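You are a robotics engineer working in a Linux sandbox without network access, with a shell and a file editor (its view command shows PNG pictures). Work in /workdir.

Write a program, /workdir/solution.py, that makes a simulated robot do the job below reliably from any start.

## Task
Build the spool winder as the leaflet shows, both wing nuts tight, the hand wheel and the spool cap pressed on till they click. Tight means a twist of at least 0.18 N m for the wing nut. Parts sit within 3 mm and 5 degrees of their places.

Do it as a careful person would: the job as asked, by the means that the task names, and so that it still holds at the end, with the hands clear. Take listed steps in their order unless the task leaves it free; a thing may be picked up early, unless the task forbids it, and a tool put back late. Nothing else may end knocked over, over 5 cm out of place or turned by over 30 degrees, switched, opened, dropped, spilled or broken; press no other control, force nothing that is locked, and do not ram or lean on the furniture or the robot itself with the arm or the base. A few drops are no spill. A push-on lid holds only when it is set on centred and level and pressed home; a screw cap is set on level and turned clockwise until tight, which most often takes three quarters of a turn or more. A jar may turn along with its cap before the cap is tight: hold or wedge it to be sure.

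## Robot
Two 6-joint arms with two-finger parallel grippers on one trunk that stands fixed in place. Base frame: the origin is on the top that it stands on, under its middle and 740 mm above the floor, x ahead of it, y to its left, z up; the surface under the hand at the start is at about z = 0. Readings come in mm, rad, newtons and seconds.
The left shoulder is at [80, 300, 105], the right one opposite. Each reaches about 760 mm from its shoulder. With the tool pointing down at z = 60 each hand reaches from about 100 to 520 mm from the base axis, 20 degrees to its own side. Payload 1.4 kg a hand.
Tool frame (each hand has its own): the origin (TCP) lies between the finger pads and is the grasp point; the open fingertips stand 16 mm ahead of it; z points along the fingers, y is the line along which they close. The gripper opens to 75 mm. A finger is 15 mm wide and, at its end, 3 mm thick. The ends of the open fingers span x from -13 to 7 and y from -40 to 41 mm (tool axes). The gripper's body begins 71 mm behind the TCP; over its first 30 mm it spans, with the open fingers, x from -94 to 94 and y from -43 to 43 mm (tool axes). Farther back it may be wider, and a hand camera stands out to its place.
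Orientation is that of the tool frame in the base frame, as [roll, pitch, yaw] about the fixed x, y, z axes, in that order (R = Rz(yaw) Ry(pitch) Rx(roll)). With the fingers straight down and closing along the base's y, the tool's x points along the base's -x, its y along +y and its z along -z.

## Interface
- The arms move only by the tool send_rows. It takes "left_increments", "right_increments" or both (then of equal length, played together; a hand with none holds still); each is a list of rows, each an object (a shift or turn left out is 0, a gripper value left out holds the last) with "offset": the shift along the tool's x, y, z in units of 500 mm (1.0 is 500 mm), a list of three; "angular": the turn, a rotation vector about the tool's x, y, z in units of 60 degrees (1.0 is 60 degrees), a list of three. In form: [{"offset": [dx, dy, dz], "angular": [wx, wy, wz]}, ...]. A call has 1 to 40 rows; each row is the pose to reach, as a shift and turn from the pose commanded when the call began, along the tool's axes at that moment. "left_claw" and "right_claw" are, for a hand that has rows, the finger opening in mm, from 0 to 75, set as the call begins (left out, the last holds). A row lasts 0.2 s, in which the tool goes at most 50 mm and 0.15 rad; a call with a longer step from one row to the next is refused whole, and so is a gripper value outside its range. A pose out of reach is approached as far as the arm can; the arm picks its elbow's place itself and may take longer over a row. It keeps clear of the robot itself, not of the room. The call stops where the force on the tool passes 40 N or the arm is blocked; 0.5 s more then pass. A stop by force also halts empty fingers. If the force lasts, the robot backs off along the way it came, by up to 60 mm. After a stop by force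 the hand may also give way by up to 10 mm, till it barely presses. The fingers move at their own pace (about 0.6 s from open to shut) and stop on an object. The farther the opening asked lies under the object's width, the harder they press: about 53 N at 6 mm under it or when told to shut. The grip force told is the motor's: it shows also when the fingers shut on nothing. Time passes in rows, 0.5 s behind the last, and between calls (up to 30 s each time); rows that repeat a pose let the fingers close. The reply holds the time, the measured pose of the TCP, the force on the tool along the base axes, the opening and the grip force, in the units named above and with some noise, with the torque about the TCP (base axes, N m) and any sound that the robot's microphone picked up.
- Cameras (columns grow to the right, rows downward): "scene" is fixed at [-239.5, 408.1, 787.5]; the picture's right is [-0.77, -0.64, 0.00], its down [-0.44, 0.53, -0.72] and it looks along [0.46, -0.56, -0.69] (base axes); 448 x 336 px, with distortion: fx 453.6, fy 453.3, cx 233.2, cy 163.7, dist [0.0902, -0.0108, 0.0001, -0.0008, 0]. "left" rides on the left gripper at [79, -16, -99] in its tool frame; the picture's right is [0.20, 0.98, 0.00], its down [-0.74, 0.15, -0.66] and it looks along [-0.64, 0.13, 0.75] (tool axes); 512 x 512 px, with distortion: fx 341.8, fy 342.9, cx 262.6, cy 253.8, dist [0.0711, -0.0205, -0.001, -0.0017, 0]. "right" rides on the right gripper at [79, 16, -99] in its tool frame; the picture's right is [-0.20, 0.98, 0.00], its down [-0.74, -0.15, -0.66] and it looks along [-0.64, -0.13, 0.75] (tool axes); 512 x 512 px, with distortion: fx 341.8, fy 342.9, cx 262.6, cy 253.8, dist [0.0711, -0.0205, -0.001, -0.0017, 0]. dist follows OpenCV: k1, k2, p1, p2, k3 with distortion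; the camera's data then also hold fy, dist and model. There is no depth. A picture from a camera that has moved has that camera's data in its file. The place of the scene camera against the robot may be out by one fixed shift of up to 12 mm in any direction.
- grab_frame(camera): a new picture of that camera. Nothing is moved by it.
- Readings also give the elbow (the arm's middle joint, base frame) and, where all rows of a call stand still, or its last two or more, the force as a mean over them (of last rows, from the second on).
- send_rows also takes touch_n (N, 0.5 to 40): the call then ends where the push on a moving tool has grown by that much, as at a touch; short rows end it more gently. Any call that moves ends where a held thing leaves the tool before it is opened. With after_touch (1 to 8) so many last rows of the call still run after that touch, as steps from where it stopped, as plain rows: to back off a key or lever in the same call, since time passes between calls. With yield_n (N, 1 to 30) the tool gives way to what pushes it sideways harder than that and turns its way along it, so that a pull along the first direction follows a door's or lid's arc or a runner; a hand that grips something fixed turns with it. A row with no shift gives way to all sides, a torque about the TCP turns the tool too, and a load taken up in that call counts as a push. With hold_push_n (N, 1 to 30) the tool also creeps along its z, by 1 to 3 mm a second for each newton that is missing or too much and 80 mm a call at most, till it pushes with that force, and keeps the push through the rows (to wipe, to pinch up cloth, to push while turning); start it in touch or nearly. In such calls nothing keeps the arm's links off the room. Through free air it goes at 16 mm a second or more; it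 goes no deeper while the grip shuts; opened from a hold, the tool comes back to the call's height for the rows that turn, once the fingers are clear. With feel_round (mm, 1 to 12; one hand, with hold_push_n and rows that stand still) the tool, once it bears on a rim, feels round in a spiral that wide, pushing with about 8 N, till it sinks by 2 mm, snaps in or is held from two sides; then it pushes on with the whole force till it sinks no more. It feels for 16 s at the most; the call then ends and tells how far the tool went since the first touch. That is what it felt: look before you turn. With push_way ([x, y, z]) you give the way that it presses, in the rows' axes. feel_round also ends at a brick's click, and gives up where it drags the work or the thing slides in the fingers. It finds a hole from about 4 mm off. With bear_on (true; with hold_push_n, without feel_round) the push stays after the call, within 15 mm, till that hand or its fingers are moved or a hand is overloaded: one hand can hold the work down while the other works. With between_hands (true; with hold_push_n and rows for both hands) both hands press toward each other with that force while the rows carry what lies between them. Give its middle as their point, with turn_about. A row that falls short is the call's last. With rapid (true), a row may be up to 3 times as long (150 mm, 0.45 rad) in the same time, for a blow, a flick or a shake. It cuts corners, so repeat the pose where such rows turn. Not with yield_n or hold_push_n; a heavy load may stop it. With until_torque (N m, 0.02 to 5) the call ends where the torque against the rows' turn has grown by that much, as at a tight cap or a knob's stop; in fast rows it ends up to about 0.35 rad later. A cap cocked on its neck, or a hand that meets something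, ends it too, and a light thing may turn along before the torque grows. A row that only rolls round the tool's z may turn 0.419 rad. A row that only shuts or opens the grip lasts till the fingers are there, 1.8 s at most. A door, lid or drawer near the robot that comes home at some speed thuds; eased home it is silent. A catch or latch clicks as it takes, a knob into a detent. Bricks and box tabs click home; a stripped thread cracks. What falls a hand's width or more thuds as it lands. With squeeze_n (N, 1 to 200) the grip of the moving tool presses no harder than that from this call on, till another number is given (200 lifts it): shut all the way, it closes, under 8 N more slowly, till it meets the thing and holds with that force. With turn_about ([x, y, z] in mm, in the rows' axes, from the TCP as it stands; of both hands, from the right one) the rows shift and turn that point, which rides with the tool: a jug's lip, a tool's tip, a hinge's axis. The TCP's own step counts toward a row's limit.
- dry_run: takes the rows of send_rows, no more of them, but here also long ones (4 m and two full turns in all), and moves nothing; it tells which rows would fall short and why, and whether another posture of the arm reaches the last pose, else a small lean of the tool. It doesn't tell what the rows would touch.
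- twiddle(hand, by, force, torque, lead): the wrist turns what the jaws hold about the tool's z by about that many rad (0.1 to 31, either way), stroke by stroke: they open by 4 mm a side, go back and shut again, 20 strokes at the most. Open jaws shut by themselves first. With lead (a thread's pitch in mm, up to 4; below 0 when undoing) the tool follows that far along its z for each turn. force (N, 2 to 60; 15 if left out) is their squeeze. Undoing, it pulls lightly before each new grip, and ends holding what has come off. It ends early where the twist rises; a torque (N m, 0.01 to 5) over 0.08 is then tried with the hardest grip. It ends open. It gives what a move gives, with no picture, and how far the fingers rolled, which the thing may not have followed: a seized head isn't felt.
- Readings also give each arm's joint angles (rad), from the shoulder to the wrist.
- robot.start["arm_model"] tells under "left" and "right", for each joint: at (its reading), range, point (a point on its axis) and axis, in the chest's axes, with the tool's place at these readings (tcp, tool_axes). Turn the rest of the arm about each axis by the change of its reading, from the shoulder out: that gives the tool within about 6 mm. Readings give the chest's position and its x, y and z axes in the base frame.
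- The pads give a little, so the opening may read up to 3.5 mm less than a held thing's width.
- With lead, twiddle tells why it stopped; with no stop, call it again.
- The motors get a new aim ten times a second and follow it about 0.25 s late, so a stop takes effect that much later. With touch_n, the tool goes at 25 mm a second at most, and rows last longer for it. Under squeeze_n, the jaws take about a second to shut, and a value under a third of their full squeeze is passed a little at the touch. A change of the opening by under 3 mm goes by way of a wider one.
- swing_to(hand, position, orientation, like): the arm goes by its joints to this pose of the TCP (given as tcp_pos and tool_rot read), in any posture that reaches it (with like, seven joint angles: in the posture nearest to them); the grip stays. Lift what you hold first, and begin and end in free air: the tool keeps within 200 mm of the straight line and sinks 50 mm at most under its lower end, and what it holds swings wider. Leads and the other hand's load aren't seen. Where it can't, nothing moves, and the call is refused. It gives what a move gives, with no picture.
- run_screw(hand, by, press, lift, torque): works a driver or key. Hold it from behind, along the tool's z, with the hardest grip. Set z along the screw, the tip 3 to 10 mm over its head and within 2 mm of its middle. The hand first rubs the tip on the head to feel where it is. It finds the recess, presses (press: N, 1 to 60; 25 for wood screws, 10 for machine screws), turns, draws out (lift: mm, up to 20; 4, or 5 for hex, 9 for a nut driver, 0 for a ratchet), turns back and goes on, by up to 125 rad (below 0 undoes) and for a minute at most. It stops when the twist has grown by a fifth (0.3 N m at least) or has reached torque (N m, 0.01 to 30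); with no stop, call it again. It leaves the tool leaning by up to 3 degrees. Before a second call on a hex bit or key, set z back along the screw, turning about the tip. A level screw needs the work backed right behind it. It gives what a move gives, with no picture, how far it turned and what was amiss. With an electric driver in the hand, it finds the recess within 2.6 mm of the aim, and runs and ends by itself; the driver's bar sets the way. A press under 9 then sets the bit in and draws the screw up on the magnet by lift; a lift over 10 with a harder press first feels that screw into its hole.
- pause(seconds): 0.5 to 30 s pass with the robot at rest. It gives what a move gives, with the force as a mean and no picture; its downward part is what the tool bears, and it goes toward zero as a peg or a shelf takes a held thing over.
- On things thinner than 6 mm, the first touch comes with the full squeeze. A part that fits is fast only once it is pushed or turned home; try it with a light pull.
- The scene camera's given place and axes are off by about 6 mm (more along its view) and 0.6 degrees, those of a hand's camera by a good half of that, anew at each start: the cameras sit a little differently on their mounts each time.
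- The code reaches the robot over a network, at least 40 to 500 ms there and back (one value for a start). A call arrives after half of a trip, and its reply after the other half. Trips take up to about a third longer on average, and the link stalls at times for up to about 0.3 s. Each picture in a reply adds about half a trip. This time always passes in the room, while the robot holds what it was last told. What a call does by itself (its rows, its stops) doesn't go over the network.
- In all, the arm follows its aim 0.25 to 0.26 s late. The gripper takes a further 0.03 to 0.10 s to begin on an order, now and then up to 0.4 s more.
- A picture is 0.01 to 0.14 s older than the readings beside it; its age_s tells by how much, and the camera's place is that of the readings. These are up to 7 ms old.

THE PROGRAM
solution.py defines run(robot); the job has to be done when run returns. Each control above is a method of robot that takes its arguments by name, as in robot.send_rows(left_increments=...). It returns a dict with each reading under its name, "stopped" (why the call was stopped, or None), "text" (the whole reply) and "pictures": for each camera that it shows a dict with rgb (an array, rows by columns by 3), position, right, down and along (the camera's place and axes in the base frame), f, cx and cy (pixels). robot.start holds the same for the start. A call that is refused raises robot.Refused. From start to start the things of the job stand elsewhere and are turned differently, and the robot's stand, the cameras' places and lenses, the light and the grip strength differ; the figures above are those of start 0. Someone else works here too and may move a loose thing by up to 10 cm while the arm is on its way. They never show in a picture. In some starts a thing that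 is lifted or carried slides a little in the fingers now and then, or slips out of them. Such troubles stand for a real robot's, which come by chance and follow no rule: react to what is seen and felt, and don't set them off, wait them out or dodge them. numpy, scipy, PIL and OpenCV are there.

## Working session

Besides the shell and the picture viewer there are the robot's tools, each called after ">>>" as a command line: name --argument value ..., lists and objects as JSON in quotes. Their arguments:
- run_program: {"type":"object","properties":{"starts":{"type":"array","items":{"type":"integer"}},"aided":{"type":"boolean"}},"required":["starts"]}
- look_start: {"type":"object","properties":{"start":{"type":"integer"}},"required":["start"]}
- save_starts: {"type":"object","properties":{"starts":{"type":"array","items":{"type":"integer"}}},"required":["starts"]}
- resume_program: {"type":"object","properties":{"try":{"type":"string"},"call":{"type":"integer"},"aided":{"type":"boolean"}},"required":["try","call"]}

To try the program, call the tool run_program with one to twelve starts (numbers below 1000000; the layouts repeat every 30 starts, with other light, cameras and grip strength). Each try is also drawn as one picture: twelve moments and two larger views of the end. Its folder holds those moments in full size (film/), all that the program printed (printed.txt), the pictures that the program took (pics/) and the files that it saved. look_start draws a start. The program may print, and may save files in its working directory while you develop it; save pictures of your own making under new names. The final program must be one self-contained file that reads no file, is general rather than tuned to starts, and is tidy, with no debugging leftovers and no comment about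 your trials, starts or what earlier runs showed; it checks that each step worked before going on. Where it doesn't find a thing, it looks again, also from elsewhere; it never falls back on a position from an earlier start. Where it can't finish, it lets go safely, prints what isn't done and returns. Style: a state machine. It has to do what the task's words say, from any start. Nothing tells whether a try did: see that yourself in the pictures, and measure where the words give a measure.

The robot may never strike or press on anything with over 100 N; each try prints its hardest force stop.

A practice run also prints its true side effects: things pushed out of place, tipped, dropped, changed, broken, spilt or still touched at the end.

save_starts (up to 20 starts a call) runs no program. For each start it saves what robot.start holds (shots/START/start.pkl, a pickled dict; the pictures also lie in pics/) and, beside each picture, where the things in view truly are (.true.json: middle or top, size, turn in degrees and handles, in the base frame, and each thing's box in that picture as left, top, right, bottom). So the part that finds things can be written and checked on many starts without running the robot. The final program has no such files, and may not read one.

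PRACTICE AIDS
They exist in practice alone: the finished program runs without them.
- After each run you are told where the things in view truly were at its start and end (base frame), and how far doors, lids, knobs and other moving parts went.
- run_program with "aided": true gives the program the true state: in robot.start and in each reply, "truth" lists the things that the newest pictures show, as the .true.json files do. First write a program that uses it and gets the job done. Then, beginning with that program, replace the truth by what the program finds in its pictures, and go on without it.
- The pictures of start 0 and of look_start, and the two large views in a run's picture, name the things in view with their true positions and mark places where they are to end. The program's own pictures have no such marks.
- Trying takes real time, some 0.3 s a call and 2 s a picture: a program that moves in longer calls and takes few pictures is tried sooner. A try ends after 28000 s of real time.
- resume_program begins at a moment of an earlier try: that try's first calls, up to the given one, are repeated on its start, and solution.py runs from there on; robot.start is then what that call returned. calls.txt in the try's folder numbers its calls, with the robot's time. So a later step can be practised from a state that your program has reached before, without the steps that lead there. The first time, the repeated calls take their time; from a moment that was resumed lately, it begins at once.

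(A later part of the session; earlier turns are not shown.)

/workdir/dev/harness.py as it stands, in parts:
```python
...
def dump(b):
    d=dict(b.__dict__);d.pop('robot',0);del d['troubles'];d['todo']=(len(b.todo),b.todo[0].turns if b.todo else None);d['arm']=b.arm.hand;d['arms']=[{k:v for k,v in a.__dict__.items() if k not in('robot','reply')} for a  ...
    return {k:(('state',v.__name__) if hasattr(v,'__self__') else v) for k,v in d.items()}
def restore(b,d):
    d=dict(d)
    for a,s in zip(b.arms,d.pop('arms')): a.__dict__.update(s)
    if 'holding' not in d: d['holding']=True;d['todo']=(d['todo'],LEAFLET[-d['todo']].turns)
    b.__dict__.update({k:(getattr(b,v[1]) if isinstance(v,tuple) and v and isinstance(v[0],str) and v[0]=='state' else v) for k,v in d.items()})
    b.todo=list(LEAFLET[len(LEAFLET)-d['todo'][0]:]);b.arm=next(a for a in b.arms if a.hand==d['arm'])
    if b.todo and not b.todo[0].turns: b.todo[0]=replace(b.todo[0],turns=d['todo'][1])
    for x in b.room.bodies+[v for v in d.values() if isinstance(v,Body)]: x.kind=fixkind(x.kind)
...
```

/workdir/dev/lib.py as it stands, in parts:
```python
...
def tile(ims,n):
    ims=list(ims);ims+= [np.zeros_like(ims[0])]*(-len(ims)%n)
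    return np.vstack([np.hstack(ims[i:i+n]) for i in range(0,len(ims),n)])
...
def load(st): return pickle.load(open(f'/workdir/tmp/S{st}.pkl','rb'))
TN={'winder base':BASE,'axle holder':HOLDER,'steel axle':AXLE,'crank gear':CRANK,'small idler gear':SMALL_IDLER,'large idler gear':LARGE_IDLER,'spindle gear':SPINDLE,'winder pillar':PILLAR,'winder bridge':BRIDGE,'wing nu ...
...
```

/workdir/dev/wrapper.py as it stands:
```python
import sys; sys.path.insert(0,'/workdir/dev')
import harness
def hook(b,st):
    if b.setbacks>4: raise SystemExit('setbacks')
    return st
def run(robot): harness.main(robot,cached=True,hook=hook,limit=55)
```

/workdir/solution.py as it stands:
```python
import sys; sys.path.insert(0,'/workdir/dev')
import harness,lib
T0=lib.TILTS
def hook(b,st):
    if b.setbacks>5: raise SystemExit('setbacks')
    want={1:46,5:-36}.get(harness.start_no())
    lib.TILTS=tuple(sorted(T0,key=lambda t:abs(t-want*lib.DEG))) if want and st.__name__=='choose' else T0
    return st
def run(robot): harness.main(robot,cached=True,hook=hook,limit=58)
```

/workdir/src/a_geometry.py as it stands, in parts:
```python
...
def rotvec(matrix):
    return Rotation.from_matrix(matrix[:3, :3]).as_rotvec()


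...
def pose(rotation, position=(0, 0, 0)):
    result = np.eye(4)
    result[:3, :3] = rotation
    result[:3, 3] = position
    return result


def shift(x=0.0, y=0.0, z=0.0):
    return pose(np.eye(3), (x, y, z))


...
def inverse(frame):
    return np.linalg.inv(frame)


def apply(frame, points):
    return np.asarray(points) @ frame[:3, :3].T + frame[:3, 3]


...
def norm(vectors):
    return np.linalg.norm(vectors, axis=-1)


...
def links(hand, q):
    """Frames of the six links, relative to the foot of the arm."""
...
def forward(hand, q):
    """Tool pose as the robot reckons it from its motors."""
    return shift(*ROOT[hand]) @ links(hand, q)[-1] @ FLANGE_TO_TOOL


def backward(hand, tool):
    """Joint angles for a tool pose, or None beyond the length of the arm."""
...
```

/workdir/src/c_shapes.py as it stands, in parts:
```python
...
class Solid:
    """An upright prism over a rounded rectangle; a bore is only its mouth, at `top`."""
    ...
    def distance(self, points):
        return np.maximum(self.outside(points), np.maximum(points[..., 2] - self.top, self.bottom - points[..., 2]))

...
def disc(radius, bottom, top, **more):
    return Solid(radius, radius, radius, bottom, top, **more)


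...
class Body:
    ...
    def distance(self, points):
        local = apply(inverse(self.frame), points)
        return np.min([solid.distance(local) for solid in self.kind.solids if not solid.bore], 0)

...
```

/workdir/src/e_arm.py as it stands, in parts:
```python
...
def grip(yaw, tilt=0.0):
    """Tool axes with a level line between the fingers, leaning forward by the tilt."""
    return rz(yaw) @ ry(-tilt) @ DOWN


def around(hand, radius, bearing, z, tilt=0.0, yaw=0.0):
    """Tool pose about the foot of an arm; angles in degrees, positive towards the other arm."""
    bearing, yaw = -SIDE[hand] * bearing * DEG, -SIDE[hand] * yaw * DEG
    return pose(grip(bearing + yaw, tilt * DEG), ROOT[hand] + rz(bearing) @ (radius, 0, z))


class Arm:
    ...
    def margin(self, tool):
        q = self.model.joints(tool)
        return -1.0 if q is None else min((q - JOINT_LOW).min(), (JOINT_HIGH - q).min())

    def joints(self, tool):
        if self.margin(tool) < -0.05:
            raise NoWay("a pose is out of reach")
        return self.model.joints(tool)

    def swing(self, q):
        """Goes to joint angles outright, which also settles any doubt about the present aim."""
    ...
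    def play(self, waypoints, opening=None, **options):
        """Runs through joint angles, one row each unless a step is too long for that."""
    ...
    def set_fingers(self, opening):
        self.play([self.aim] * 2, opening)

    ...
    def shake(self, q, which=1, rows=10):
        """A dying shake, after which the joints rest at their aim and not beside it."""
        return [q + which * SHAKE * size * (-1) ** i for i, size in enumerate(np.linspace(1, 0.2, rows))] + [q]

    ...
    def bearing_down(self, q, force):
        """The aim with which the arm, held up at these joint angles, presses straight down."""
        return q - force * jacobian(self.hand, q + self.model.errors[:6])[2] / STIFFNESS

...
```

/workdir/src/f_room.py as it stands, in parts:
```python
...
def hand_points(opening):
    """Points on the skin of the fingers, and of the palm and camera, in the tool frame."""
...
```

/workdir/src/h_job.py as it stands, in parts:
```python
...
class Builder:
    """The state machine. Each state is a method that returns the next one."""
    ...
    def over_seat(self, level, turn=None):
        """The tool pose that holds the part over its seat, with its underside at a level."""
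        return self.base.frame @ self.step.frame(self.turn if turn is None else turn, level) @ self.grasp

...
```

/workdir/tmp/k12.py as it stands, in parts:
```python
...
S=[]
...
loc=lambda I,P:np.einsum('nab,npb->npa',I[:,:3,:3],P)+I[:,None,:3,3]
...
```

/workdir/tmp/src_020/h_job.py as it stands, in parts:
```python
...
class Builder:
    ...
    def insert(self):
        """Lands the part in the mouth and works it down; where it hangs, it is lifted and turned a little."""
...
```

```bash
cd /workdir; cat > tmp/n1.py <<'EOF'
import sys; sys.path.insert(0,'dev')
from lib import *
import json
for d in sorted(glob.glob('shots/*'),key=lambda d:int(d.split('/')[-1])):
    T={}
    for f in glob.glob(d+'/pics/*.true.json'):
        j=json.load(open(f));j=j if isinstance(j,list) else j.get('things',j)
        for t in j:
            if t['name'] in TN: T[(t['name'],tuple(t.get('centre',t.get('top'))))]=t
    o=[(round(norm(np.array(c[:2])-ROOT['right'][:2])),n,np.round(c[:2]).astype(int).tolist()) for (n,c) in T]
    b=next((t for t in T.values() if t['name']=='winder base'),None)
    print(d.split('/')[-1],len(T),b and (np.round(b['centre'][:2]),b['yaw']),[x for x in sorted(o) if x[0]<150])
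EOF
python3 tmp/n1.py
```

```text
0 16 (array([ 348., -108.]), -88.0) [(111, 'empty sample spool', [170, -282])]
1 14 (array([302., -26.]), -90.0) [(122, 'spool cap', [181, -286])]
2 16 (array([ 354., -228.]), -85.0) [(120, 'large idler gear', [161, -235])]
3 16 (array([ 315., -222.]), -88.0) [(147, 'empty sample spool', [206, -320]), (149, 'winder pillar', [163, -193])]
4 16 (array([ 321., -219.]), -90.0) [(115, 'large idler gear', [151, -230])]
5 15 (array([345., -34.]), -88.0) [(121, 'spool collar', [169, -248])]
6 15 (array([ 341., -338.]), -84.0) [(87, 'spool cap', [122, -361])]
7 16 (array([ 174., -122.]), -170.0) []
8 16 (array([339., -31.]), -89.0) []
9 14 (array([ 330., -138.]), -92.0) [(142, 'empty sample spool', [169, -209])]
10 16 (array([345., -13.]), 87.0) []
11 16 (array([ 341., -237.]), -95.0) []
12 16 (array([334.,  -5.]), -96.0) [(110, 'guide post', [159, -348]), (112, 'steel axle', [151, -234]), (134, 'steel axle', [151, -202])]
13 16 (array([237., -24.]), -166.0) [(146, 'spool collar', [114, -164])]
14 16 (array([ 327., -320.]), -90.0) [(131, 'large idler gear', [161, -216]), (146, 'empty sample spool', [201, -338]), (149, 'guide roller', [139, -426])]
15 16 (array([344.,   5.]), -92.0) []
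16 16 (array([ 333., -228.]), -96.0) [(146, 'large idler gear', [188, -229])]
17 16 (array([ 321., -310.]), -79.0) [(130, 'crank gear', [184, -260])]
18 14 (array([261.,  35.]), 9.0) [(122, 'guide roller', [147, -214])]
19 16 (array([186., -43.]), -174.0) [(143, 'hand wheel', [141, -182])]
20 14 (array([327., -20.]), -90.0) [(90, 'spool cap', [135, -350])]
21 16 (array([303.,  -1.]), -91.0) [(109, 'guide roller', [161, -259])]
22 16 (array([ 339., -290.]), -89.0) [(107, 'large idler gear', [162, -331])]
23 16 (array([ 318., -222.]), -96.0) [(95, 'guide post', [151, -273]), (131, 'empty sample spool', [168, -374])]
24 16 (array([332.,  -5.]), -92.0) [(139, 'steel axle', [187, -243]), (141, 'steel axle', [172, -215]), (149, 'steel axle', [157, -187])]
25 16 (array([ 271., -187.]), -93.0) [(102, 'guide roller', [133, -229]), (148, 'steel axle', [203, -340])]
26 11 (array([ 211., -334.]), -91.0) []
27 14 (array([317., -17.]), -89.0) [(118, 'guide post', [143, -216])]
28 16 (array([328., -32.]), -93.0) [(129, 'empty sample spool', [137, -196])]
29 16 (array([ 343., -118.]), -92.0) [(141, 'guide roller', [157, -403])]
```

```bash
cd /workdir; cat runs/023_start0/solution.py; echo ----; cat tmp/k11.py; echo ----; sed -n '528,533p' runs/024_start7/calls.txt | cut -c1-400; ls runs/024_start7 | grep -v cp_; grep -n -A14 'straddle' runs/024_start7/out.txt | cut -c1-150 | grep -v ' base\|TRUE' | tail -60
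```

```text
import sys; sys.path.insert(0,'/workdir/dev')
from lib import *
def run(robot):
    st=int(os.getcwd().split('start')[-1]);op,z,b,roll=[(36,4,-45,0),(0,13,-45,0),(36,4,-45,15),(36,4,-45,-15),(36,4,-14,0)][st]
    a=Arm(robot,'right');a.swing(backward('right',around('right',230,-30,100)));a.set_fingers(op);T0=forward('right',a.aim);out=[];t0=time.time()
    for tilt,yaw in product((-42,-34,-26,-18,-8,5,25,45),range(-135,136,15)):
        P=[around('right',r,b,z,tilt,yaw)@pose(rx(roll*DEG))@shift(z=-16) for r in [230,200,180,165,150,140,130]+list(range(123,49,-3))]
        P=[p for p in P if a.margin(p)>0.02]
        if len(P)<5: continue
        S=[inverse(T0)@p for p in P]
        try: r=robot.dry_run(right_increments=[{"offset":(s[:3,3]/500).tolist(),"angular":(rotvec(s)/(60*DEG)).tolist()} for s in S]);out.append((op,(b,tilt,yaw,z,roll),P,r['text']))
        except robot.Refused as e: pass
    pickle.dump(out,open('dry.pkl','wb'));print(len(out))
----
import sys; sys.path.insert(0,'tmp')
from k6 import *
for st,i in [(6,16),(20,16),(10,16)][int(sys.argv[1])::2]:
  room,base,s,p=setup2(st,i);hand='right'
  for off,low,op,rolls in ((0,3,40,(0,)),(6,1.5,40,(0,)),(6,1.5,36,(0,)),(8,1.5,36,(0,)),(0,3,40,(-8,8)),(6,3,38,(-8,8))):
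    h=replace(HOLDS[s.kind],low=low);R=[]
    for M in MM:
        a=FA(hand,M[hand]);C=[(t,w,terms(room,a,[f@shift(*rz(w)@(off,0,0))@h.tool(w,t)@shift(z=16)@pose(rx(r*DEG))@shift(z=-16) for f in lowered_to(p.frame)[::2]],op,p)) for t in TILTS if t<-.2 for w in ANY_TURN[6:16] for r in rolls]
        C=[(t,w,c+(6,0,0,0,0,0,0,5,5)) for t,w,c in C if c is not None]
        R.append(max(C,key=lambda c:c[-1].min()) if C else (0,0,np.array([-99.])))
    R.sort(key=lambda c:c[-1].min());print(st,off,low,op,rolls,np.array([c[-1].min() for c in R]).round()[[0,1,2,4,6,12,23]],'worst',round(R[0][0]/DEG),round(R[0][1]/DEG),R[0][2].round(),flush=True)
----
528 1081.0 s send_rows
529 1082.0 s send_rows
530 1083.0 s send_rows
531 1083.9 s send_rows
532 1084.9 s send_rows
533 1086.5 s send_rows
calls.txt
film
film.png
k
out.txt
pics
printed.txt
solution.py
257: 283   511 straddle right 2.7 tilt 0 40 -60 length 180
260- 287   520    on seat [ 0.   -0.01  6.08] 0.61
261- 287   520 regrip seen 6.08 reckoned 5.74 [ 0.05 -0.43 -0.04]
262- 289   525    wound [-0.99 -0.15  5.28] 0.05
264- 292   534    on seat [0.02 0.01 5.48] 0.82
265- 292   534 regrip seen 5.48 reckoned 5.47 [0.92 0.85 0.69]
266- 294   542    wound [-0.    0.88  5.5 ] 0.07
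268- 297   550    on seat [-0.05 -0.02  5.12] 0.82
269- 297   550 regrip seen 5.12 reckoned 4.97 [0.57 0.83 0.24]
270- 299   558    wound [-0.21  1.08  4.62] 0.06
--
333: 416   832 straddle right 12.9 tilt -10 56 -30 length 90
336- 421   844    on seat [-0.02 -0.03  5.93] 0.78
337- 421   844 regrip seen 5.93 reckoned 5.74 [0.08 1.13 0.2 ]
338- 423   848    wound [-0.18 -0.22  5.53] 0.04
340- 426   855    on seat [0.01 0.01 5.35] 0.78
341- 426   855 regrip seen 5.35 reckoned 5.51 [-0.03  0.27  0.23]
342- 428   860    wound [-0.4  -1.21  5.24] 0.08
344- 431   866    on seat [-0.   -0.01  5.36] 0.79
345- 431   866 regrip seen 5.36 reckoned 5.26 [-0.2   0.33  0.22]
346- 433   871    wound [-0.52 -0.87  5.01] 0.06
--
424: 536  1091 straddle right 13.2 tilt -10 -47 -90 length 90
427- 540  1100    on seat [-0.02 -0.02  0.33] 0.75
428- 540  1100 regrip seen 0.33 reckoned 0.46 [ 0.22  0.5  -0.01]
429- 543  1104   !! send_rows None ["right hand out of reach, approached as far as the arm can: row 1 (row 1: the arm would meet the robot's body; sho
430- 543  1104 SETBACK tighten the arm fell short
431: 548  1112 straddle right 15.1 tilt 10 -48 -120 length 90
434- 552  1123    on seat [-0.01  0.01  0.47] 0.65
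435- 552  1123 regrip seen 0.47 reckoned 0.46 [ 0.43 -0.31  0.64]
436- 558  1130   !! send_rows None ["right hand out of reach, approached as far as the arm can: row 1 (row 1: the arm would meet the robot's body; sho
437- 558  1130 SETBACK tighten the arm fell short
438- 560  1132   !! send_rows None ["right hand out of reach, approached as far as the arm can: row 1 (row 1: the arm would meet the robot's body; sho
439- 560  1132 SETBACK recover the arm fell short
440: 565  1139 straddle right 18.9 tilt -10 -76 -120 length 90
443- 569  1152    on seat [-0.   -0.    0.36] 0.76
444- 569  1152 regrip seen 0.36 reckoned 0.38 [0.4  0.71 0.32]
445- 576  1161    tighten to -120 level 0.26 [-0.02  0.01 -0.01  0.01 -0.03]
447- 580  1169    on seat [-0.06 -0.07  0.95] 0.72
448- 580  1169 regrip seen 0.95 reckoned 0.26 [ 0.36  0.02 -0.16]
449- 592  1182    tighten to -210 level 0.01 [-0.03  0.01  0.01  0.01  0.    0.03 -0.02  0.01  0.07  0.02]
451- 596  1190    on seat [-0.04 -0.05  0.68] 0.73
452- 596  1190 regrip seen 0.68 reckoned 0.01 [-0.38 -0.83  0.19]
453- 608  1202    tighten to -265 level 0.00 [0.08 0.08 0.15 0.27 0.21 0.23 0.23 0.29 0.34 0.42]
```

```bash
cd /workdir; cat > tmp/n2.py <<'EOF'
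import sys; sys.path.insert(0,'tmp')
from i1 import *
def terms(hand,q,op):
    F,P=hand_points(round(op));P=P[P[:,0]<40];C=np.array([[88,-19.6*SIDE[hand],-117]])
    T=forward(hand,q);fr=links(hand,q);L=inverse(fr[1])@fr[-1]@FLANGE_TO_TOOL;K=Solid(35.3,102.3,0,0,65.4)
    up=lambda l:norm(l-np.clip(l[...,2:],0,264)*UP-(-10.4,0,0)).min()
    o=[K.distance(apply(T,X)-ROOT[hand]).min()-m for X,m in((F,0),(P,-4.5),(C,15))]+[up(apply(L,X))-m for X,m in((F,55.5),(P,42),(C,68))]+[norm(apply(T,X)[:,:2]).min() for X in (F,P,C)]
    return np.array(o)
if __name__=='__main__':
 for f in sorted(glob.glob('runs/024_start7/cp_12_tighten*'),key=lambda f:float(f.split('_t')[-1][:-4])):
    name,n,d=pickle.load(open(f,'rb'));b=Builder.__new__(Builder);b.arms=[Arm.__new__(Arm) for h in SIDE];harness.restore(b,d)
    print(f,round(b.turn/DEG),round(b.stroke_end/DEG))
    for turn in np.linspace(b.turn,b.stroke_end,3):
        q=b.arm.joints(b.over_seat(b.level,turn));q2=b.arm.bearing_down(q,13)
        print('  ',round(turn/DEG),terms('right',q,14).round(),terms('right',q2,14).round(),forward('right',q2)[:3,3].round(),q2-q)
EOF
python3 tmp/n2.py; grep -n 'tighten\|!!' runs/024_start7/out.txt | cut -c1-200 | sed -n 1,12p
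```

```text
runs/024_start7/cp_12_tighten_c527_t1079.5.pkl -1830 -1920
   -1830 [ 29.  60. 108.  54.  59.  71.  87.  77. 229.] [ 27.  52.  89.  54.  56.  66.  86.  74. 226.] [  57. -147.   45.] [ 0.    0.02  0.03 -0.07 -0.07 -0.  ]
   -1875 [ 37.  66. 108.  74.  71.  19.  79.  51. 236.] [ 46.  56.  88.  85.  80.  22.  67.  47. 228.] [  66. -134.   45.] [ 0.    0.02  0.03 -0.1  -0.03 -0.  ]
   -1920 [ 36.  67. 109.  81.  83.  24.  87.  75. 214.] [ 52.  55.  88.  97.  93.  28.  83.  73. 207.] [  80. -135.   44.] [ 0.    0.02  0.03 -0.11  0.02 -0.  ]
runs/024_start7/cp_12_tighten_c541_t1102.0.pkl -47 -90
   -47 [ 30.  62. 108.  60.  59.  48.  72.  48. 236.] [ 31.  54.  89.  65.  62.  46.  64.  46. 230.] [  59. -141.   45.] [ 0.    0.02  0.03 -0.08 -0.05 -0.  ]
   -69 [ 34.  66. 108.  71.  67.  24.  78.  50. 237.] [ 42.  55.  88.  80.  75.  26.  67.  47. 230.] [  64. -136.   45.] [ 0.    0.02  0.03 -0.1  -0.03 -0.  ]
   -90 [ 37.  68. 108.  80.  80.  11.  75.  47. 232.] [ 55.  56.  88.  94.  90.  16.  62.  43. 224.] [  71. -133.   44.] [ 0.    0.02  0.03 -0.11 -0.01 -0.  ]
runs/024_start7/cp_12_tighten_c553_t1124.4.pkl -48 -120
   -48 [ 24.  63.  78.  52.  45.  37. 113. 105. 229.] [ 13.  52.  69.  42.  35.  29. 119. 110. 235.] [  73. -164.   47.] [ 0.    0.02  0.04  0.    0.01 -0.  ]
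   -84 [ 22.  63.  80.  42.  45.  99. 131. 124. 172.] [ 10.  51.  67.  32.  34.  90. 140. 132. 178.] [  73. -165.   47.] [ 0.    0.02  0.04  0.    0.02 -0.  ]
   -120 [ 21.  64.  93.  44.  54. 148. 130. 110. 105.] [  9.  52.  86.  34.  43. 137. 139. 119. 112.] [  72. -165.   47.] [0.   0.02 0.04 0.   0.02 0.  ]
runs/024_start7/cp_12_tighten_c570_t1153.8.pkl -76 -120
   -76 [ 31.  66. 107.  67.  65.  15.  84.  57. 242.] [ 41.  55.  88.  79.  73.  18.  72.  53. 235.] [  66. -140.   45.] [ 0.    0.02  0.03 -0.1  -0.03 -0.  ]
   -98 [ 33.  67. 107.  76.  79.   7.  78.  51. 235.] [ 50.  55.  88.  92.  88.  11.  66.  46. 227.] [  73. -139.   44.] [ 0.    0.02  0.03 -0.11 -0.   -0.  ]
   -120 [ 30.  66. 108.  76.  78.  18.  89.  75. 222.] [ 47.  54.  88.  92.  88.  21.  84.  73. 214.] [  79. -141.   44.] [ 0.    0.02  0.03 -0.11  0.02 -0.  ]
runs/024_start7/cp_12_tighten_c581_t1170.2.pkl -120 -210
   -120 [ 23.  59. 107.  47.  53.  69.  96.  86. 234.] [ 19.  51.  88.  47.  50.  63.  95.  85. 231.] [  57. -154.   45.] [ 0.    0.02  0.03 -0.06 -0.07 -0.  ]
   -165 [ 30.  66. 107.  66.  64.  16.  84.  57. 243.] [ 40.  55.  88.  77.  72.  18.  73.  54. 235.] [  66. -141.   45.] [ 0.    0.02  0.03 -0.1  -0.03 -0.  ]
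   -210 [ 30.  66. 108.  75.  78.  17.  90.  75. 222.] [ 46.  54.  88.  92.  88.  21.  84.  73. 215.] [  80. -141.   44.] [ 0.    0.02  0.03 -0.11  0.02 -0.  ]
runs/024_start7/cp_12_tighten_c597_t1191.8.pkl -210 -300
   -210 [ 22.  59. 107.  47.  53.  69.  96.  87. 234.] [ 19.  51.  88.  46.  49.  63.  96.  85. 231.] [  57. -154.   45.] [ 0.    0.02  0.03 -0.06 -0.07 -0.  ]
   -255 [ 30.  65. 107.  66.  63.  16.  85.  57. 243.] [ 39.  55.  88.  77.  71.  18.  73.  54. 236.] [  66. -141.   45.] [ 0.    0.02  0.03 -0.1  -0.03 -0.  ]
   -300 [ 29.  66. 108.  75.  78.  17.  90.  75. 223.] [ 46.  54.  88.  91.  87.  20.  84.  73. 215.] [  79. -142.   44.] [ 0.    0.02  0.03 -0.11  0.02 -0.  ]
303: 342   693    tighten to -1860 level 0.47 [-0.05 -0.04]
307: 368   728    tighten to -2040 level 0.00 [-0.06 -0.06 -0.02 -0.05 -0.02 -0.01 -0.03 -0.01 -0.03  0.   -0.01 -0.02  0.01  0.04  0.02  0.    0.   -0.01  0.    0.08]
311: 382   748    tighten to -2082 level 0.00 [0.1  0.17 0.18 0.32 0.24 0.29 0.28 0.4 ]
422: 531  1084   !! send_rows None ["right hand out of reach, approached as far as the arm can: row 1 (row 1: the arm would meet the robot's body; short by 2.0 mm and 0.07 rad)"]
423: 531  1084 SETBACK tighten the arm fell short
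429: 543  1104   !! send_rows None ["right hand out of reach, approached as far as the arm can: row 1 (row 1: the arm would meet the robot's body; short by 2.0 mm and 0.052 rad)"]
430: 543  1104 SETBACK tighten the arm fell short
436: 558  1130   !! send_rows None ["right hand out of reach, approached as far as the arm can: row 1 (row 1: the arm would meet the robot's body; short by 0.0 mm and 0.07 rad)"]
437: 558  1130 SETBACK tighten the arm fell short
438: 560  1132   !! send_rows None ["right hand out of reach, approached as far as the arm can: row 1 (row 1: the arm would meet the robot's body; short by 5.0 mm and 0.017 rad)"]
445: 576  1161    tighten to -120 level 0.26 [-0.02  0.01 -0.01  0.01 -0.03]
449: 592  1182    tighten to -210 level 0.01 [-0.03  0.01  0.01  0.01  0.    0.03 -0.02  0.01  0.07  0.02]
```

```bash
cd /workdir; cat > solution.py <<'EOF'
import sys; sys.path.insert(0,'/workdir/dev')
from lib import *
def rows(T0,P): return [{"offset":(s[:3,3]/500).tolist(),"angular":(rotvec(s)/(60*DEG)).tolist()} for s in (inverse(T0)@p for p in P)]
def run(robot):
    st=int(os.getcwd().split('start')[-1]);op=[36,8,22,50,72,30][st];rng=np.random.default_rng(st)
    a=Arm(robot,'right');a.swing(backward('right',around('right',230,0,130)));a.set_fingers(op);T0=forward('right',a.aim);out=[];t0=time.time()
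    if st==0:
        P=[around('right',r,0,4,-20,90)@shift(z=-16) for r in [230,200,180,165,150,140,130]+list(range(123,49,-3))]
        P=[p for p in P if a.margin(p)>0.02]
        for claw in (None,0,75):
            r=robot.dry_run(right_increments=rows(T0,P),**({} if claw is None else {'right_claw':claw}));print(claw,[k for k in r if not k.startswith(('left','right','chest'))],r['text'][:300],r.get('t'))
        for b in (-90,90):
            r=robot.dry_run(right_increments=rows(T0,[around('right',150,-b,30,0,0),around('right',150,b,30,0,0)]));print('jump',r['text'][:400])
        r=robot.dry_run(right_increments=rows(T0,[around('right',250,0,30,0,-110),around('right',250,0,30,0,110)]));print('roll',r['text'][:400])
        home=a.joints(around('right',170,-88,30));a.play([a.joints(around('right',200,-88,100))]+a.shake(home));print('home',(a.q-home)*1000)
        for r in range(135,100,-2):
            q=a.joints(around('right',r,-88,30));txt=robot.dry_run(right_increments=rows(forward('right',home),[forward('right',q)]))['text'][:160]
            try: a.play([q,q])
            except Setback as e: print(r,'fell',txt,a.reply['text'][-200:]);break
            d=a.q-q;a.play(a.shake(home));print(r,txt,d*1000,'back',(a.q-home)*1000)
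        return
    while time.time()-t0<240:
        b,z,tilt,yaw=rng.uniform(-105,105),rng.choice([rng.uniform(2,25),rng.uniform(2,130)]),rng.uniform(-42,46),rng.uniform(-125,125)
        if rng.random()<0.8: P=[around('right',r,b,z,tilt,yaw)@shift(z=-16) for r in [260,230,215,200,190,180]+list(range(172,49,-4))]
        else: b=rng.uniform(-80,40);P=[pose(grip((80+yaw)*DEG,tilt*DEG),rz(b*DEG)@(r,0,z))@shift(z=-16) for r in [260,230,215,200,190,180]+list(range(172,49,-4))]
        P=[p for p in P if a.margin(p)>0.02]
        if len(P)<5: continue
        P=[forward('right',(a.aim+backward('right',P[0]))/2)]+P
        try: r=robot.dry_run(right_increments=rows(T0,P));out.append((op,(b,tilt,yaw,z,0),P,r['text']))
        except robot.Refused as e: pass
    pickle.dump(out,open('dry.pkl','wb'));print(len(out))
EOF
```

```text
(no output)
```

>>> run_program --starts '[0,1,2,3,4,5]' --aided true

```text
start 0: the program ran to its end; ended at 10 s after 11 calls; force stops 0; side effects: none; picture: runs/025_start0/film.png
truly, at the start (base frame, mm): winder base middle [348.0, -108.0, 23.0], turned -88.0 degrees; steel axle middle [255.0, -291.0, 21.0], turned -90.0 degrees; steel axle middle [255.0, -323.0, 21.0], turned -90.0 degrees; steel axle middle [255.0, -355.0, 21.0], turned -90.0 degrees; steel axle middle [255.0, -387.0, 21.0], turned -90.0 degrees; crank gear middle [166.0, 103.0, 18.0], turned 139.0 degrees; large idler gear middle [158.0, -46.0, 8.0], turned -79.0 degrees; spindle gear middle [266.0, 78.0, 33.0], turned 154.0 degrees; winder pillar middle [224.0, -83.0, 8.0], turned 45.0 degrees; winder pillar middle [422.0, 224.0, 8.0], turned -81.0 degrees; winder bridge middle [458.0, -188.0, 4.0], turned -80.0 degrees; empty sample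 spool middle [170.0, -282.0, 13.0], turned 92.0 degrees; guide post middle [227.0, -144.0, 32.0], turned 21.0 degrees; guide roller middle [395.0, -380.0, 7.0], turned 172.0 degrees; wing nut middle [422.0, 63.0, 8.0], turned -149.0 degrees; wing nut middle [414.0, 111.0, 8.0], turned -40.0 degrees
truly, at the end (base frame, mm): winder base middle [348.0, -108.0, 23.0], turned -88.0 degrees; steel axle middle [255.0, -291.0, 21.0], turned -90.0 degrees; steel axle middle [255.0, -323.0, 21.0], turned -90.0 degrees; steel axle middle [255.0, -355.0, 21.0], turned -90.0 degrees; steel axle middle [255.0, -387.0, 21.0], turned -90.0 degrees; crank gear middle [166.0, 103.0, 18.0], turned 139.0 degrees; large idler gear middle [158.0, -46.0, 8.0], turned -79.0 degrees; spindle gear middle [266.0, 78.0, 33.0], turned 154.0 degrees; winder pillar middle [224.0, -83.0, 8.0], turned 45.0 degrees; winder pillar middle [422.0, 224.0, 8.0], turned -81.0 degrees; winder bridge middle [458.0, -188.0, 4.0], turned -80.0 degrees; spool collar middle [162.0, -457.0, 4.0], turned 126.0 degrees; empty sample spool middle [170.0, -282.0, 13.0], turned 92.0 degrees; guide post middle [227.0, -144.0, 32.0], turned 21.0 degrees; guide roller middle [395.0, -380.0, 7.0], turned 172.0 degrees; wing nut middle [422.0, 63.0, 8.0], turned -149.0 degrees
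None ['stopped', 'text', 'truth', 'pictures'] right hand would fall short: row 17, 18, 19, 20, 21, 22, 23, 24, 25, 26, 27, 28, 29, 30, 31, 32 (row 17: the arm would meet the robot's body; short by 4.0 mm and 0.0 rad; no clear posture reaches the last pose from here) None
0 ['stopped', 'text', 'truth', 'pictures'] right hand would fall short: row 17, 18, 19, 20, 21, 22, 23, 24, 25, 26, 27, 28, 29, 30, 31, 32 (row 17: the arm would meet the robot's body; short by 4.0 mm and 0.0 rad; no clear posture reaches the last pose from here) None
75 ['stopped', 'text', 'truth', 'pictures'] right hand would fall short: row 17, 18, 19, 20, 21, 22, 23, 24, 25, 26, 27, 28, 29, 30, 31, 32 (row 17: the arm would meet the robot's body; short by 4.0 mm and 0.0 rad; no clear posture reaches the last pose from here) None
jump right hand would fall short: row 1, 2 (row 1: the arm would meet the robot's body; short by 140.0 mm and 0.75 rad; no clear posture reaches the last pose from here; it does with the tool turned by [0.0, 0.262, 0.0] rad about the base axes)
jump right hand would fall short: row 1, 2 (row 1: the arm would meet the robot's body; short by 102.0 mm and 0.559 rad; no clear posture reaches the last pose from here; it does with the tool turned by [0.0, -0.262, 0.0] rad about the base axes)
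roll every row is in reach
home [ 2.23 -2.47  3.87 -0.58  3.14  2.03]
135 fell right hand would fall short: row 1 (row 1: the arm would meet the robot's body; short by 26.0 mm and 0.0 rad; no clear posture reaches the last pose from here;  's body; short by 27.0 mm and 0.0 rad)
right joints allow a turn about the tool's z of: [2.094, 0.0]
chest position: [-0.0, -0.2, 105.0]
chest axes: [[1.0, 0.0, 0.0], [0.0, 1.0, 0.0], [0.0, 0.0, 1.0]]

start 1: the program ran to its end; ended at 34 s after 509 calls; force stops 0; side effects: none; picture: runs/025_start1/film.png
truly, at the start (base frame, mm): winder base middle [302.0, -26.0, 23.0], turned -90.0 degrees; crank gear middle [310.0, 288.0, 18.0], turned 152.0 degrees; small idler gear middle [431.0, 132.0, 8.0], turned 40.0 degrees; large idler gear middle [284.0, 152.0, 8.0], turned -83.0 degrees; spindle gear middle [78.0, 148.0, 33.0], turned -100.0 degrees; winder pillar middle [198.0, 11.0, 8.0], turned 8.0 degrees; winder bridge middle [449.0, -28.0, 4.0], turned -81.0 degrees; spool collar middle [408.0, -226.0, 4.0], turned -8.0 degrees; empty sample spool middle [354.0, -314.0, 13.0], turned -73.0 degrees; guide post middle [341.0, -186.0, 32.0], turned 97.0 degrees; wing nut middle [410.0, 305.0, 8.0], turned 49.0 degrees; wing nut middle [152.0, 62.0, 8.0], turned 6.0 degrees; hand wheel middle [463.0, -294.0, 21.0], turned 85.0 degrees; spool cap middle [181.0, -286.0, 7.0], turned -156.0 degrees; fluted nut middle [400.0, 390.0, 6.0], turned -90.0 degrees; fluted nut middle [335.0, 400.0, 6.0], turned -90.0 degrees
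truly, at the end (base frame, mm): winder base middle [302.0, -26.0, 23.0], turned -90.0 degrees; steel axle middle [275.0, -175.0, 21.0], turned -88.0 degrees; steel axle middle [276.0, -207.0, 21.0], turned -88.0 degrees; steel axle middle [277.0, -239.0, 21.0], turned -88.0 degrees; steel axle middle [278.0, -271.0, 21.0], turned -88.0 degrees; crank gear middle [310.0, 288.0, 18.0], turned 152.0 degrees; small idler gear middle [431.0, 132.0, 8.0], turned 40.0 degrees; spindle gear middle [78.0, 148.0, 33.0], turned -100.0 degrees; winder bridge middle [449.0, -28.0, 4.0], turned -81.0 degrees; spool collar middle [408.0, -226.0, 4.0], turned -8.0 degrees; empty sample spool middle [354.0, -314.0, 13.0], turned -73.0 degrees; guide post middle [341.0, -186.0, 32.0], turned 97.0 degrees; wing nut middle [410.0, 305.0, 8.0], turned 49.0 degrees; wing nut middle [152.0, 62.0, 8.0], turned 6.0 degrees; hand wheel middle [463.0, -294.0, 21.0], turned 85.0 degrees; spool cap middle [181.0, -286.0, 7.0], turned -156.0 degrees
507

start 2: the program ran to its end; ended at 142 s after 361 calls; force stops 0; side effects: none; picture: runs/025_start2/film.png
truly, at the start (base frame, mm): winder base middle [354.0, -228.0, 23.0], turned -85.0 degrees; steel axle middle [255.0, -391.0, 21.0], turned -90.0 degrees; steel axle middle [255.0, -423.0, 21.0], turned -90.0 degrees; steel axle middle [255.0, -455.0, 21.0], turned -90.0 degrees; steel axle middle [255.0, -487.0, 21.0], turned -90.0 degrees; crank gear middle [311.0, -16.0, 18.0], turned -168.0 degrees; small idler gear middle [248.0, -124.0, 8.0], turned 114.0 degrees; large idler gear middle [161.0, -235.0, 8.0], turned -78.0 degrees; spindle gear middle [193.0, -10.0, 33.0], turned 37.0 degrees; winder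 pillar middle [388.0, 17.0, 8.0], turned 76.0 degrees; winder pillar middle [411.0, 87.0, 8.0], turned 29.0 degrees; winder bridge middle [459.0, -249.0, 4.0], turned -86.0 degrees; spool collar middle [478.0, -542.0, 4.0], turned -64.0 degrees; empty sample spool middle [422.0, -420.0, 13.0], turned -98.0 degrees; guide post middle [196.0, -451.0, 32.0], turned -21.0 degrees; guide roller middle [421.0, -503.0, 7.0], turned -109.0 degrees
truly, at the end (base frame, mm): winder base middle [354.0, -228.0, 23.0], turned -85.0 degrees; steel axle middle [255.0, -391.0, 21.0], turned -90.0 degrees; steel axle middle [255.0, -423.0, 21.0], turned -90.0 degrees; steel axle middle [255.0, -455.0, 21.0], turned -90.0 degrees; steel axle middle [255.0, -487.0, 21.0], turned -90.0 degrees; crank gear middle [311.0, -16.0, 18.0], turned -168.0 degrees; small idler gear middle [248.0, -124.0, 8.0], turned 114.0 degrees; large idler gear middle [161.0, -235.0, 8.0], turned -78.0 degrees; spindle gear middle [193.0, -10.0, 33.0], turned 37.0 degrees; winder pillar middle [388.0, 17.0, 8.0], turned 76.0 degrees; winder pillar middle [411.0, 87.0, 8.0], turned 29.0 degrees; winder bridge middle [459.0, -249.0, 4.0], turned -86.0 degrees; spool collar middle [478.0, -542.0, 4.0], turned -64.0 degrees; empty sample spool middle [422.0, -420.0, 13.0], turned -98.0 degrees; guide post middle [196.0, -451.0, 32.0], turned -21.0 degrees; guide roller middle [421.0, -503.0, 7.0], turned -109.0 degrees
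359

start 3: the program ran to its end; ended at 37 s after 439 calls; force stops 0; side effects: none; picture: runs/025_start3/film.png
truly, at the start (base frame, mm): winder base middle [315.0, -222.0, 23.0], turned -88.0 degrees; steel axle middle [247.0, -476.0, 21.0], turned -86.0 degrees; steel axle middle [250.0, -508.0, 21.0], turned -86.0 degrees; crank gear middle [325.0, 21.0, 18.0], turned 29.0 degrees; small idler gear middle [211.0, -228.0, 8.0], turned 95.0 degrees; large idler gear middle [415.0, -22.0, 8.0], turned 78.0 degrees; spindle gear middle [101.0, 106.0, 33.0], turned 55.0 degrees; winder pillar middle [163.0, -193.0, 8.0], turned 112.0 degrees; winder pillar middle [144.0, -46.0, 8.0], turned -170.0 degrees; winder bridge middle [431.0, -210.0, 4.0], turned -89.0 degrees; spool collar middle [503.0, -520.0, 4.0], turned -141.0 degrees; empty sample spool middle [206.0, -320.0, 13.0], turned -95.0 degrees; guide roller middle [318.0, -431.0, 7.0], turned -177.0 degrees; wing nut middle [83.0, -7.0, 8.0], turned 15.0 degrees; wing nut middle [347.0, 127.0, 8.0], turned 180.0 degrees; hand wheel middle [152.0, -418.0, 21.0], turned -41.0 degrees
truly, at the end (base frame, mm): winder base middle [315.0, -222.0, 23.0], turned -88.0 degrees; steel axle middle [242.0, -412.0, 21.0], turned -86.0 degrees; steel axle middle [245.0, -444.0, 21.0], turned -86.0 degrees; crank gear middle [325.0, 21.0, 18.0], turned 29.0 degrees; small idler gear middle [211.0, -228.0, 8.0], turned 95.0 degrees; large idler gear middle [415.0, -22.0, 8.0], turned 78.0 degrees; spindle gear middle [101.0, 106.0, 33.0], turned 55.0 degrees; winder pillar middle [163.0, -193.0, 8.0], turned 112.0 degrees; winder pillar middle [144.0, -46.0, 8.0], turned -170.0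 degrees; winder bridge middle [431.0, -210.0, 4.0], turned -89.0 degrees; spool collar middle [503.0, -520.0, 4.0], turned -141.0 degrees; empty sample spool middle [206.0, -320.0, 13.0], turned -95.0 degrees; guide roller middle [318.0, -431.0, 7.0], turned -177.0 degrees; wing nut middle [83.0, -7.0, 8.0], turned 15.0 degrees; wing nut middle [347.0, 127.0, 8.0], turned 180.0 degrees; hand wheel middle [152.0, -418.0, 21.0], turned -41.0 degrees
437

start 4: the program ran to its end; ended at 95 s after 347 calls; force stops 0; side effects: none; picture: runs/025_start4/film.png
truly, at the start (base frame, mm): winder base middle [321.0, -219.0, 23.0], turned -90.0 degrees; steel axle middle [261.0, -486.0, 21.0], turned -88.0 degrees; crank gear middle [136.0, -26.0, 18.0], turned -173.0 degrees; small idler gear middle [354.0, -20.0, 8.0], turned -78.0 degrees; large idler gear middle [151.0, -230.0, 8.0], turned 133.0 degrees; spindle gear middle [136.0, -150.0, 33.0], turned 44.0 degrees; winder pillar middle [136.0, 129.0, 8.0], turned 139.0 degrees; winder pillar middle [236.0, -142.0, 8.0], turned -94.0 degrees; winder bridge middle [423.0, -163.0, 4.0], turned -93.0 degrees; spool collar middle [424.0, -482.0, 4.0], turned -53.0 degrees; guide post middle [232.0, -253.0, 32.0], turned -73.0 degrees; guide roller middle [387.0, -542.0, 7.0], turned -39.0 degrees; wing nut middle [413.0, -10.0, 8.0], turned -84.0 degrees; wing nut middle [407.0, 108.0, 8.0], turned 73.0 degrees; hand wheel middle [423.0, -384.0, 21.0], turned -75.0 degrees; spool cap middle [623.0, -521.0, 7.0], turned 26.0 degrees
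truly, at the end (base frame, mm): winder base middle [321.0, -219.0, 23.0], turned -90.0 degrees; steel axle middle [258.0, -390.0, 21.0], turned -88.0 degrees; steel axle middle [259.0, -422.0, 21.0], turned -88.0 degrees; steel axle middle [260.0, -454.0, 21.0], turned -88.0 degrees; crank gear middle [136.0, -26.0, 18.0], turned -173.0 degrees; small idler gear middle [354.0, -20.0, 8.0], turned -78.0 degrees; large idler gear middle [151.0, -230.0, 8.0], turned 133.0 degrees; spindle gear middle [136.0, -150.0, 33.0], turned 44.0 degrees; winder pillar middle [136.0, 129.0, 8.0], turned 139.0 degrees; winder pillar middle [236.0, -142.0, 8.0], turned -94.0 degrees; winder bridge middle [423.0, -163.0, 4.0], turned -93.0 degrees; spool collar middle [424.0, -482.0, 4.0], turned -53.0 degrees; empty sample spool middle [132.0, -450.0, 13.0], turned 122.0 degrees; guide post middle [232.0, -253.0, 32.0], turned -73.0 degrees; guide roller middle [387.0, -542.0, 7.0], turned -39.0 degrees; wing nut middle [413.0, -10.0, 8.0], turned -84.0 degrees
345

start 5: the program ran to its end; ended at 79 s after 388 calls; force stops 0; side effects: none; picture: runs/025_start5/film.png
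truly, at the start (base frame, mm): winder base middle [345.0, -34.0, 23.0], turned -88.0 degrees; crank gear middle [404.0, 166.0, 18.0], turned 41.0 degrees; small idler gear middle [185.0, -26.0, 8.0], turned 97.0 degrees; large idler gear middle [201.0, -106.0, 8.0], turned 52.0 degrees; spindle gear middle [327.0, 288.0, 33.0], turned -119.0 degrees; winder pillar middle [374.0, 270.0, 8.0], turned -104.0 degrees; winder bridge middle [470.0, -50.0, 4.0], turned -84.0 degrees; spool collar middle [169.0, -248.0, 4.0], turned -157.0 degrees; empty sample spool middle [345.0, -344.0, 13.0], turned -142.0 degrees; guide post middle [442.0, -301.0, 32.0], turned -115.0 degrees; guide roller middle [504.0, -338.0, 7.0], turned 66.0 degrees; wing nut middle [142.0, 136.0, 8.0], turned 74.0 degrees; wing nut middle [214.0, 231.0, 8.0], turned -7.0 degrees; hand wheel middle [122.0, -152.0, 21.0], turned -95.0 degrees; spool cap middle [466.0, -393.0, 7.0], turned -111.0 degrees; fluted nut middle [400.0, 340.0, 6.0], turned -90.0 degrees
truly, at the end (base frame, mm): winder base middle [345.0, -34.0, 23.0], turned -88.0 degrees; steel axle middle [259.0, -218.0, 21.0], turned -87.0 degrees; steel axle middle [261.0, -250.0, 21.0], turned -87.0 degrees; steel axle middle [262.0, -282.0, 21.0], turned -87.0 degrees; steel axle middle [264.0, -314.0, 21.0], turned -87.0 degrees; crank gear middle [404.0, 166.0, 18.0], turned 41.0 degrees; small idler gear middle [185.0, -26.0, 8.0], turned 97.0 degrees; large idler gear middle [201.0, -106.0, 8.0], turned 52.0 degrees; spindle gear middle [327.0, 288.0, 33.0], turned -119.0 degrees; winder pillar middle [374.0, 270.0, 8.0], turned -104.0 degrees; winder bridge middle [470.0, -50.0, 4.0], turned -84.0 degrees; spool collar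 middle [169.0, -248.0, 4.0], turned -157.0 degrees; empty sample spool middle [345.0, -344.0, 13.0], turned -142.0 degrees; guide post middle [442.0, -301.0, 32.0], turned -115.0 degrees; guide roller middle [504.0, -338.0, 7.0], turned 66.0 degrees; wing nut middle [142.0, 136.0, 8.0], turned 74.0 degrees
386
```

```bash
cd /workdir; cp dev/wrapper.py solution.py; cat > tmp/n3.py <<'EOF'
import sys; sys.path.insert(0,'tmp')
from k12 import *
LF,LP=loc(I1,F),loc(I1,PA[:,body]);PB=PA[:,body]
def terms(x):
    hx,hy,h,pb,cb,fr,pr,cr,cx,cy,cz,ox,mf,mp,mc,mh,mr,mx=x
    cam=loc(TT,np.tile([[[cx,cy,cz]]],(len(S),1,1)))
    up=lambda l:norm(l-np.clip(l[...,2:],0,264)*UP-(ox,0,0)).min(1)
    K=Solid(hx,hy,0,0,h)
    ms=lambda P:np.minimum(disc(mr,0,mh).distance(P),disc(28,0,700,x=mx).distance(P)).min(1)
    return np.c_[K.distance(F-ROOT['right']).min(1),K.distance(PB-ROOT['right']).min(1)-pb,K.distance(cam-ROOT['right']).min(1)-cb,up(LF)-fr,up(LP)-pr,up(loc(I1,cam))-cr,ms(F)-mf,ms(PB)-mp,ms(cam)-mc]
x0=np.array([35,102,65,-4,15,55,42,68,88,20,-117,-10,15,10,30,110,39,-10.])
if __name__=='__main__':
  r=least_squares(lambda x:np.r_[terms(x).min(1),0.05*(x-x0)],x0,loss='soft_l1',f_scale=2,max_nfev=25);print(r.x)
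  t=terms(r.x);w=t.argmin(1);e=t.min(1);OP=np.array([s[0] for s in S])
  for k in range(9):
    if (w==k).any(): print(k,(w==k).sum(),np.percentile(e[w==k],[0,2,10,50,90,98,100]),[round(np.median(e[(w==k)&(OP==o)]),1) for o in (8,22,30,50,72) if ((w==k)&(OP==o)).any()])
  for i in np.argsort(-np.abs(e))[:25]: print(S[i][0],np.round(S[i][1]),TT[i][:3,3].round(),round(norm(TT[i][:2,3]-ROOT['right'][:2])),S[i][3],t[i].round())
EOF
time python3 tmp/n3.py
```

```text
3355
[  34.77  102.68   65.53   -4.47   15.2    55.75   40.23   68.2    88.09   19.65 -118.71  -10.38  -11.24  -11.82    5.54   81.49   60.68  -16.19]
0 1016 [-14.25  -7.04  -4.18  -0.25   4.96   8.69  21.13] [np.float64(-0.4), np.float64(0.4), np.float64(0.0), np.float64(-0.4), np.float64(-1.0)]
1 57 [-11.11  -9.73  -7.48  -0.41   8.44  12.76  15.5 ] [np.float64(0.5), np.float64(-0.2), np.float64(-0.6)]
2 84 [-12.17  -9.52  -6.83  -0.51   8.59  12.26  15.74] [np.float64(6.0), np.float64(2.8), np.float64(-2.4), np.float64(1.0), np.float64(-0.8)]
3 884 [-6.89 -5.13 -2.87 -0.21  4.18 10.27 16.96] [np.float64(3.7), np.float64(1.2), np.float64(-0.8), np.float64(-0.9), np.float64(-0.3)]
4 109 [-8.25 -6.9  -5.53 -0.25 10.54 19.24 21.91] [np.float64(-3.6), np.float64(-3.6), np.float64(-2.1), np.float64(1.2), np.float64(-2.2)]
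5 949 [-10.03  -8.23  -5.65   0.08   4.44   5.99   9.68] [np.float64(0.3), np.float64(0.0), np.float64(1.2), np.float64(0.2), np.float64(-0.3)]
6 174 [-15.29  -9.26  -4.91   0.03   5.2   15.32  35.2 ] [np.float64(-0.6), np.float64(-1.5), np.float64(0.7), np.float64(-0.1), np.float64(1.1)]
7 44 [-13.74 -13.38  -7.87  -0.65  16.82  55.35 136.73] [np.float64(-0.6), np.float64(-1.0), np.float64(-1.8), np.float64(5.7), np.float64(-6.3)]
8 38 [-19.42 -19.35  -8.29   0.04   9.57  13.46  14.74] [np.float64(-3.1), np.float64(0.3), np.float64(0.5), np.float64(1.6), np.float64(0.9)]
50 [ 36.  32. -98.  12.   0.] [205. 151.  27.] 474 4.0 [310. 326. 395. 199. 171. 284. 138. 137. 161.]
8 [-55. -29.  99. 130.   0.] [  66. -104.  144.] 196 4.0 [ 79.  99. 210. 106. 111. 113.  51.  42. 127.]
8 [-68.  33. -60.  95.   0.] [ 27. -90. 108.] 212 6.0 [ 79.  93. 141. 117. 123. 177.  35.  39.  96.]
72 [-38. -25.  95.  78.   0.] [ 130. -107.   92.] 205 6.0 [ 41.  62. 156.  71. 109. 137.  36.  35. 150.]
8 [-62.  -7.  78.  68.   0.] [  65. -125.   84.] 176 6.0 [ 54.  86. 131.  85.  87.  86.  43.  28. 146.]
0 [-45 -26 135  13   0] [ 165. -398.   27.] 144 9.0 [ 41.  31.  92.  24.  22.  93. 281. 203. 384.]
8 [-47. -33.  75.  18.   0.] [ 144. -162.   31.] 162 10.0 [ 21.  23.  98.  64.  69.  69.  63.  22. 168.]
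0 [-45  45 -60  13   0] [ 153. -380.   24.] 123 5.0 [ 34.  30. 100.  22.  21.  92. 303. 246. 255.]
30 [ 75. -26.  49.  68.   0.] [121. -50.  82.] 258 23.0 [128. 134. 147. 144. 144.  85.  20.  26. 127.]
30 [ 18.  29. -54. 117.   0.] [128.  41. 131.] 347 6.0 [183. 178. 183. 214. 204. 217.  72.  74. -19.]
30 [ 17.  27. -52. 119.   0.] [122.  37. 133.] 343 3.0 [180. 174. 177. 210. 206. 211.  67.  68. -19.]
0 [-45  45 -45  13   0] [ 158. -386.   24.] 130 8.0 [ 33.  23.  67.  20.  19.  64. 312. 247. 232.]
0 [-45  -8 135  13   0] [ 172. -410.   29.] 157 9.0 [ 48.  38.  82.  21.  19. 136. 305. 275. 438.]
0 [-45 -34 135  13   0] [ 155. -387.   26.] 129 5.0 [ 31.  21.  93.  20.  19.  58. 264. 168. 350.]
0 [-45 -18 135  13   0] [ 172. -407.   28.] 155 8.0 [ 47.  37.  88.  24.  18. 118. 295. 238. 412.]
36 [-45 -42 135   4  15] [ 204. -437.   15.] 199 9.0 [ 46.  28.  75.  72.  18.  96. 326. 202. 390.]
36 [-45  45 -45   4 -15] [ 175. -408.   15.] 157 18.0 [ 17.  23.  53.  35.  42.  46. 337. 268. 241.]
8 [-70. -12.  39.  91.   0.] [  53. -145.  107.] 155 6.0 [ 40. 105. 160.  78.  88.  28.  54.  17. 154.]
0 [-45  25 -60  13   0] [ 152. -383.   28.] 124 4.0 [ 27.  29.  94.  18.  17.  72. 319. 294. 267.]
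0 [-45  25 -75  13   0] [ 146. -377.   28.] 115 6.0 [ 19.  32. 118.  17.  18.  93. 311. 288. 290.]
60 [ 57. -30. 108.   2.] [ 165. -123.   16.] 206 8.0 [ 30.  51.  82.  81. 109. 116.  44.  16. 163.]
8 [ -42.   36. -106.   10.    0.] [ 135. -126.   23.] 189 4.0 [ 48.  43. 135.  91.  96. 182.  87.  65. -16.]
36 [-45  45 -30   4 -15] [ 181. -419.   15.] 169 16.0 [ 16.  17.  22.  52.  55.  20. 357. 290. 243.]
60 [ 27.  40. -42.   2.] [ 197. -222.   14.] 158 5.0 [ 44.  32.  16.  29.  44.  65. 178. 169. 112.]
50 [-31.  -7.  85.  20.   0.] [120. -72.  36.] 235 6.0 [ 73.  88. 110. 115. 142. 152.  16.  24. 148.]
real	1m40.311s
user	1m33.045s
sys	0m6.832s
```

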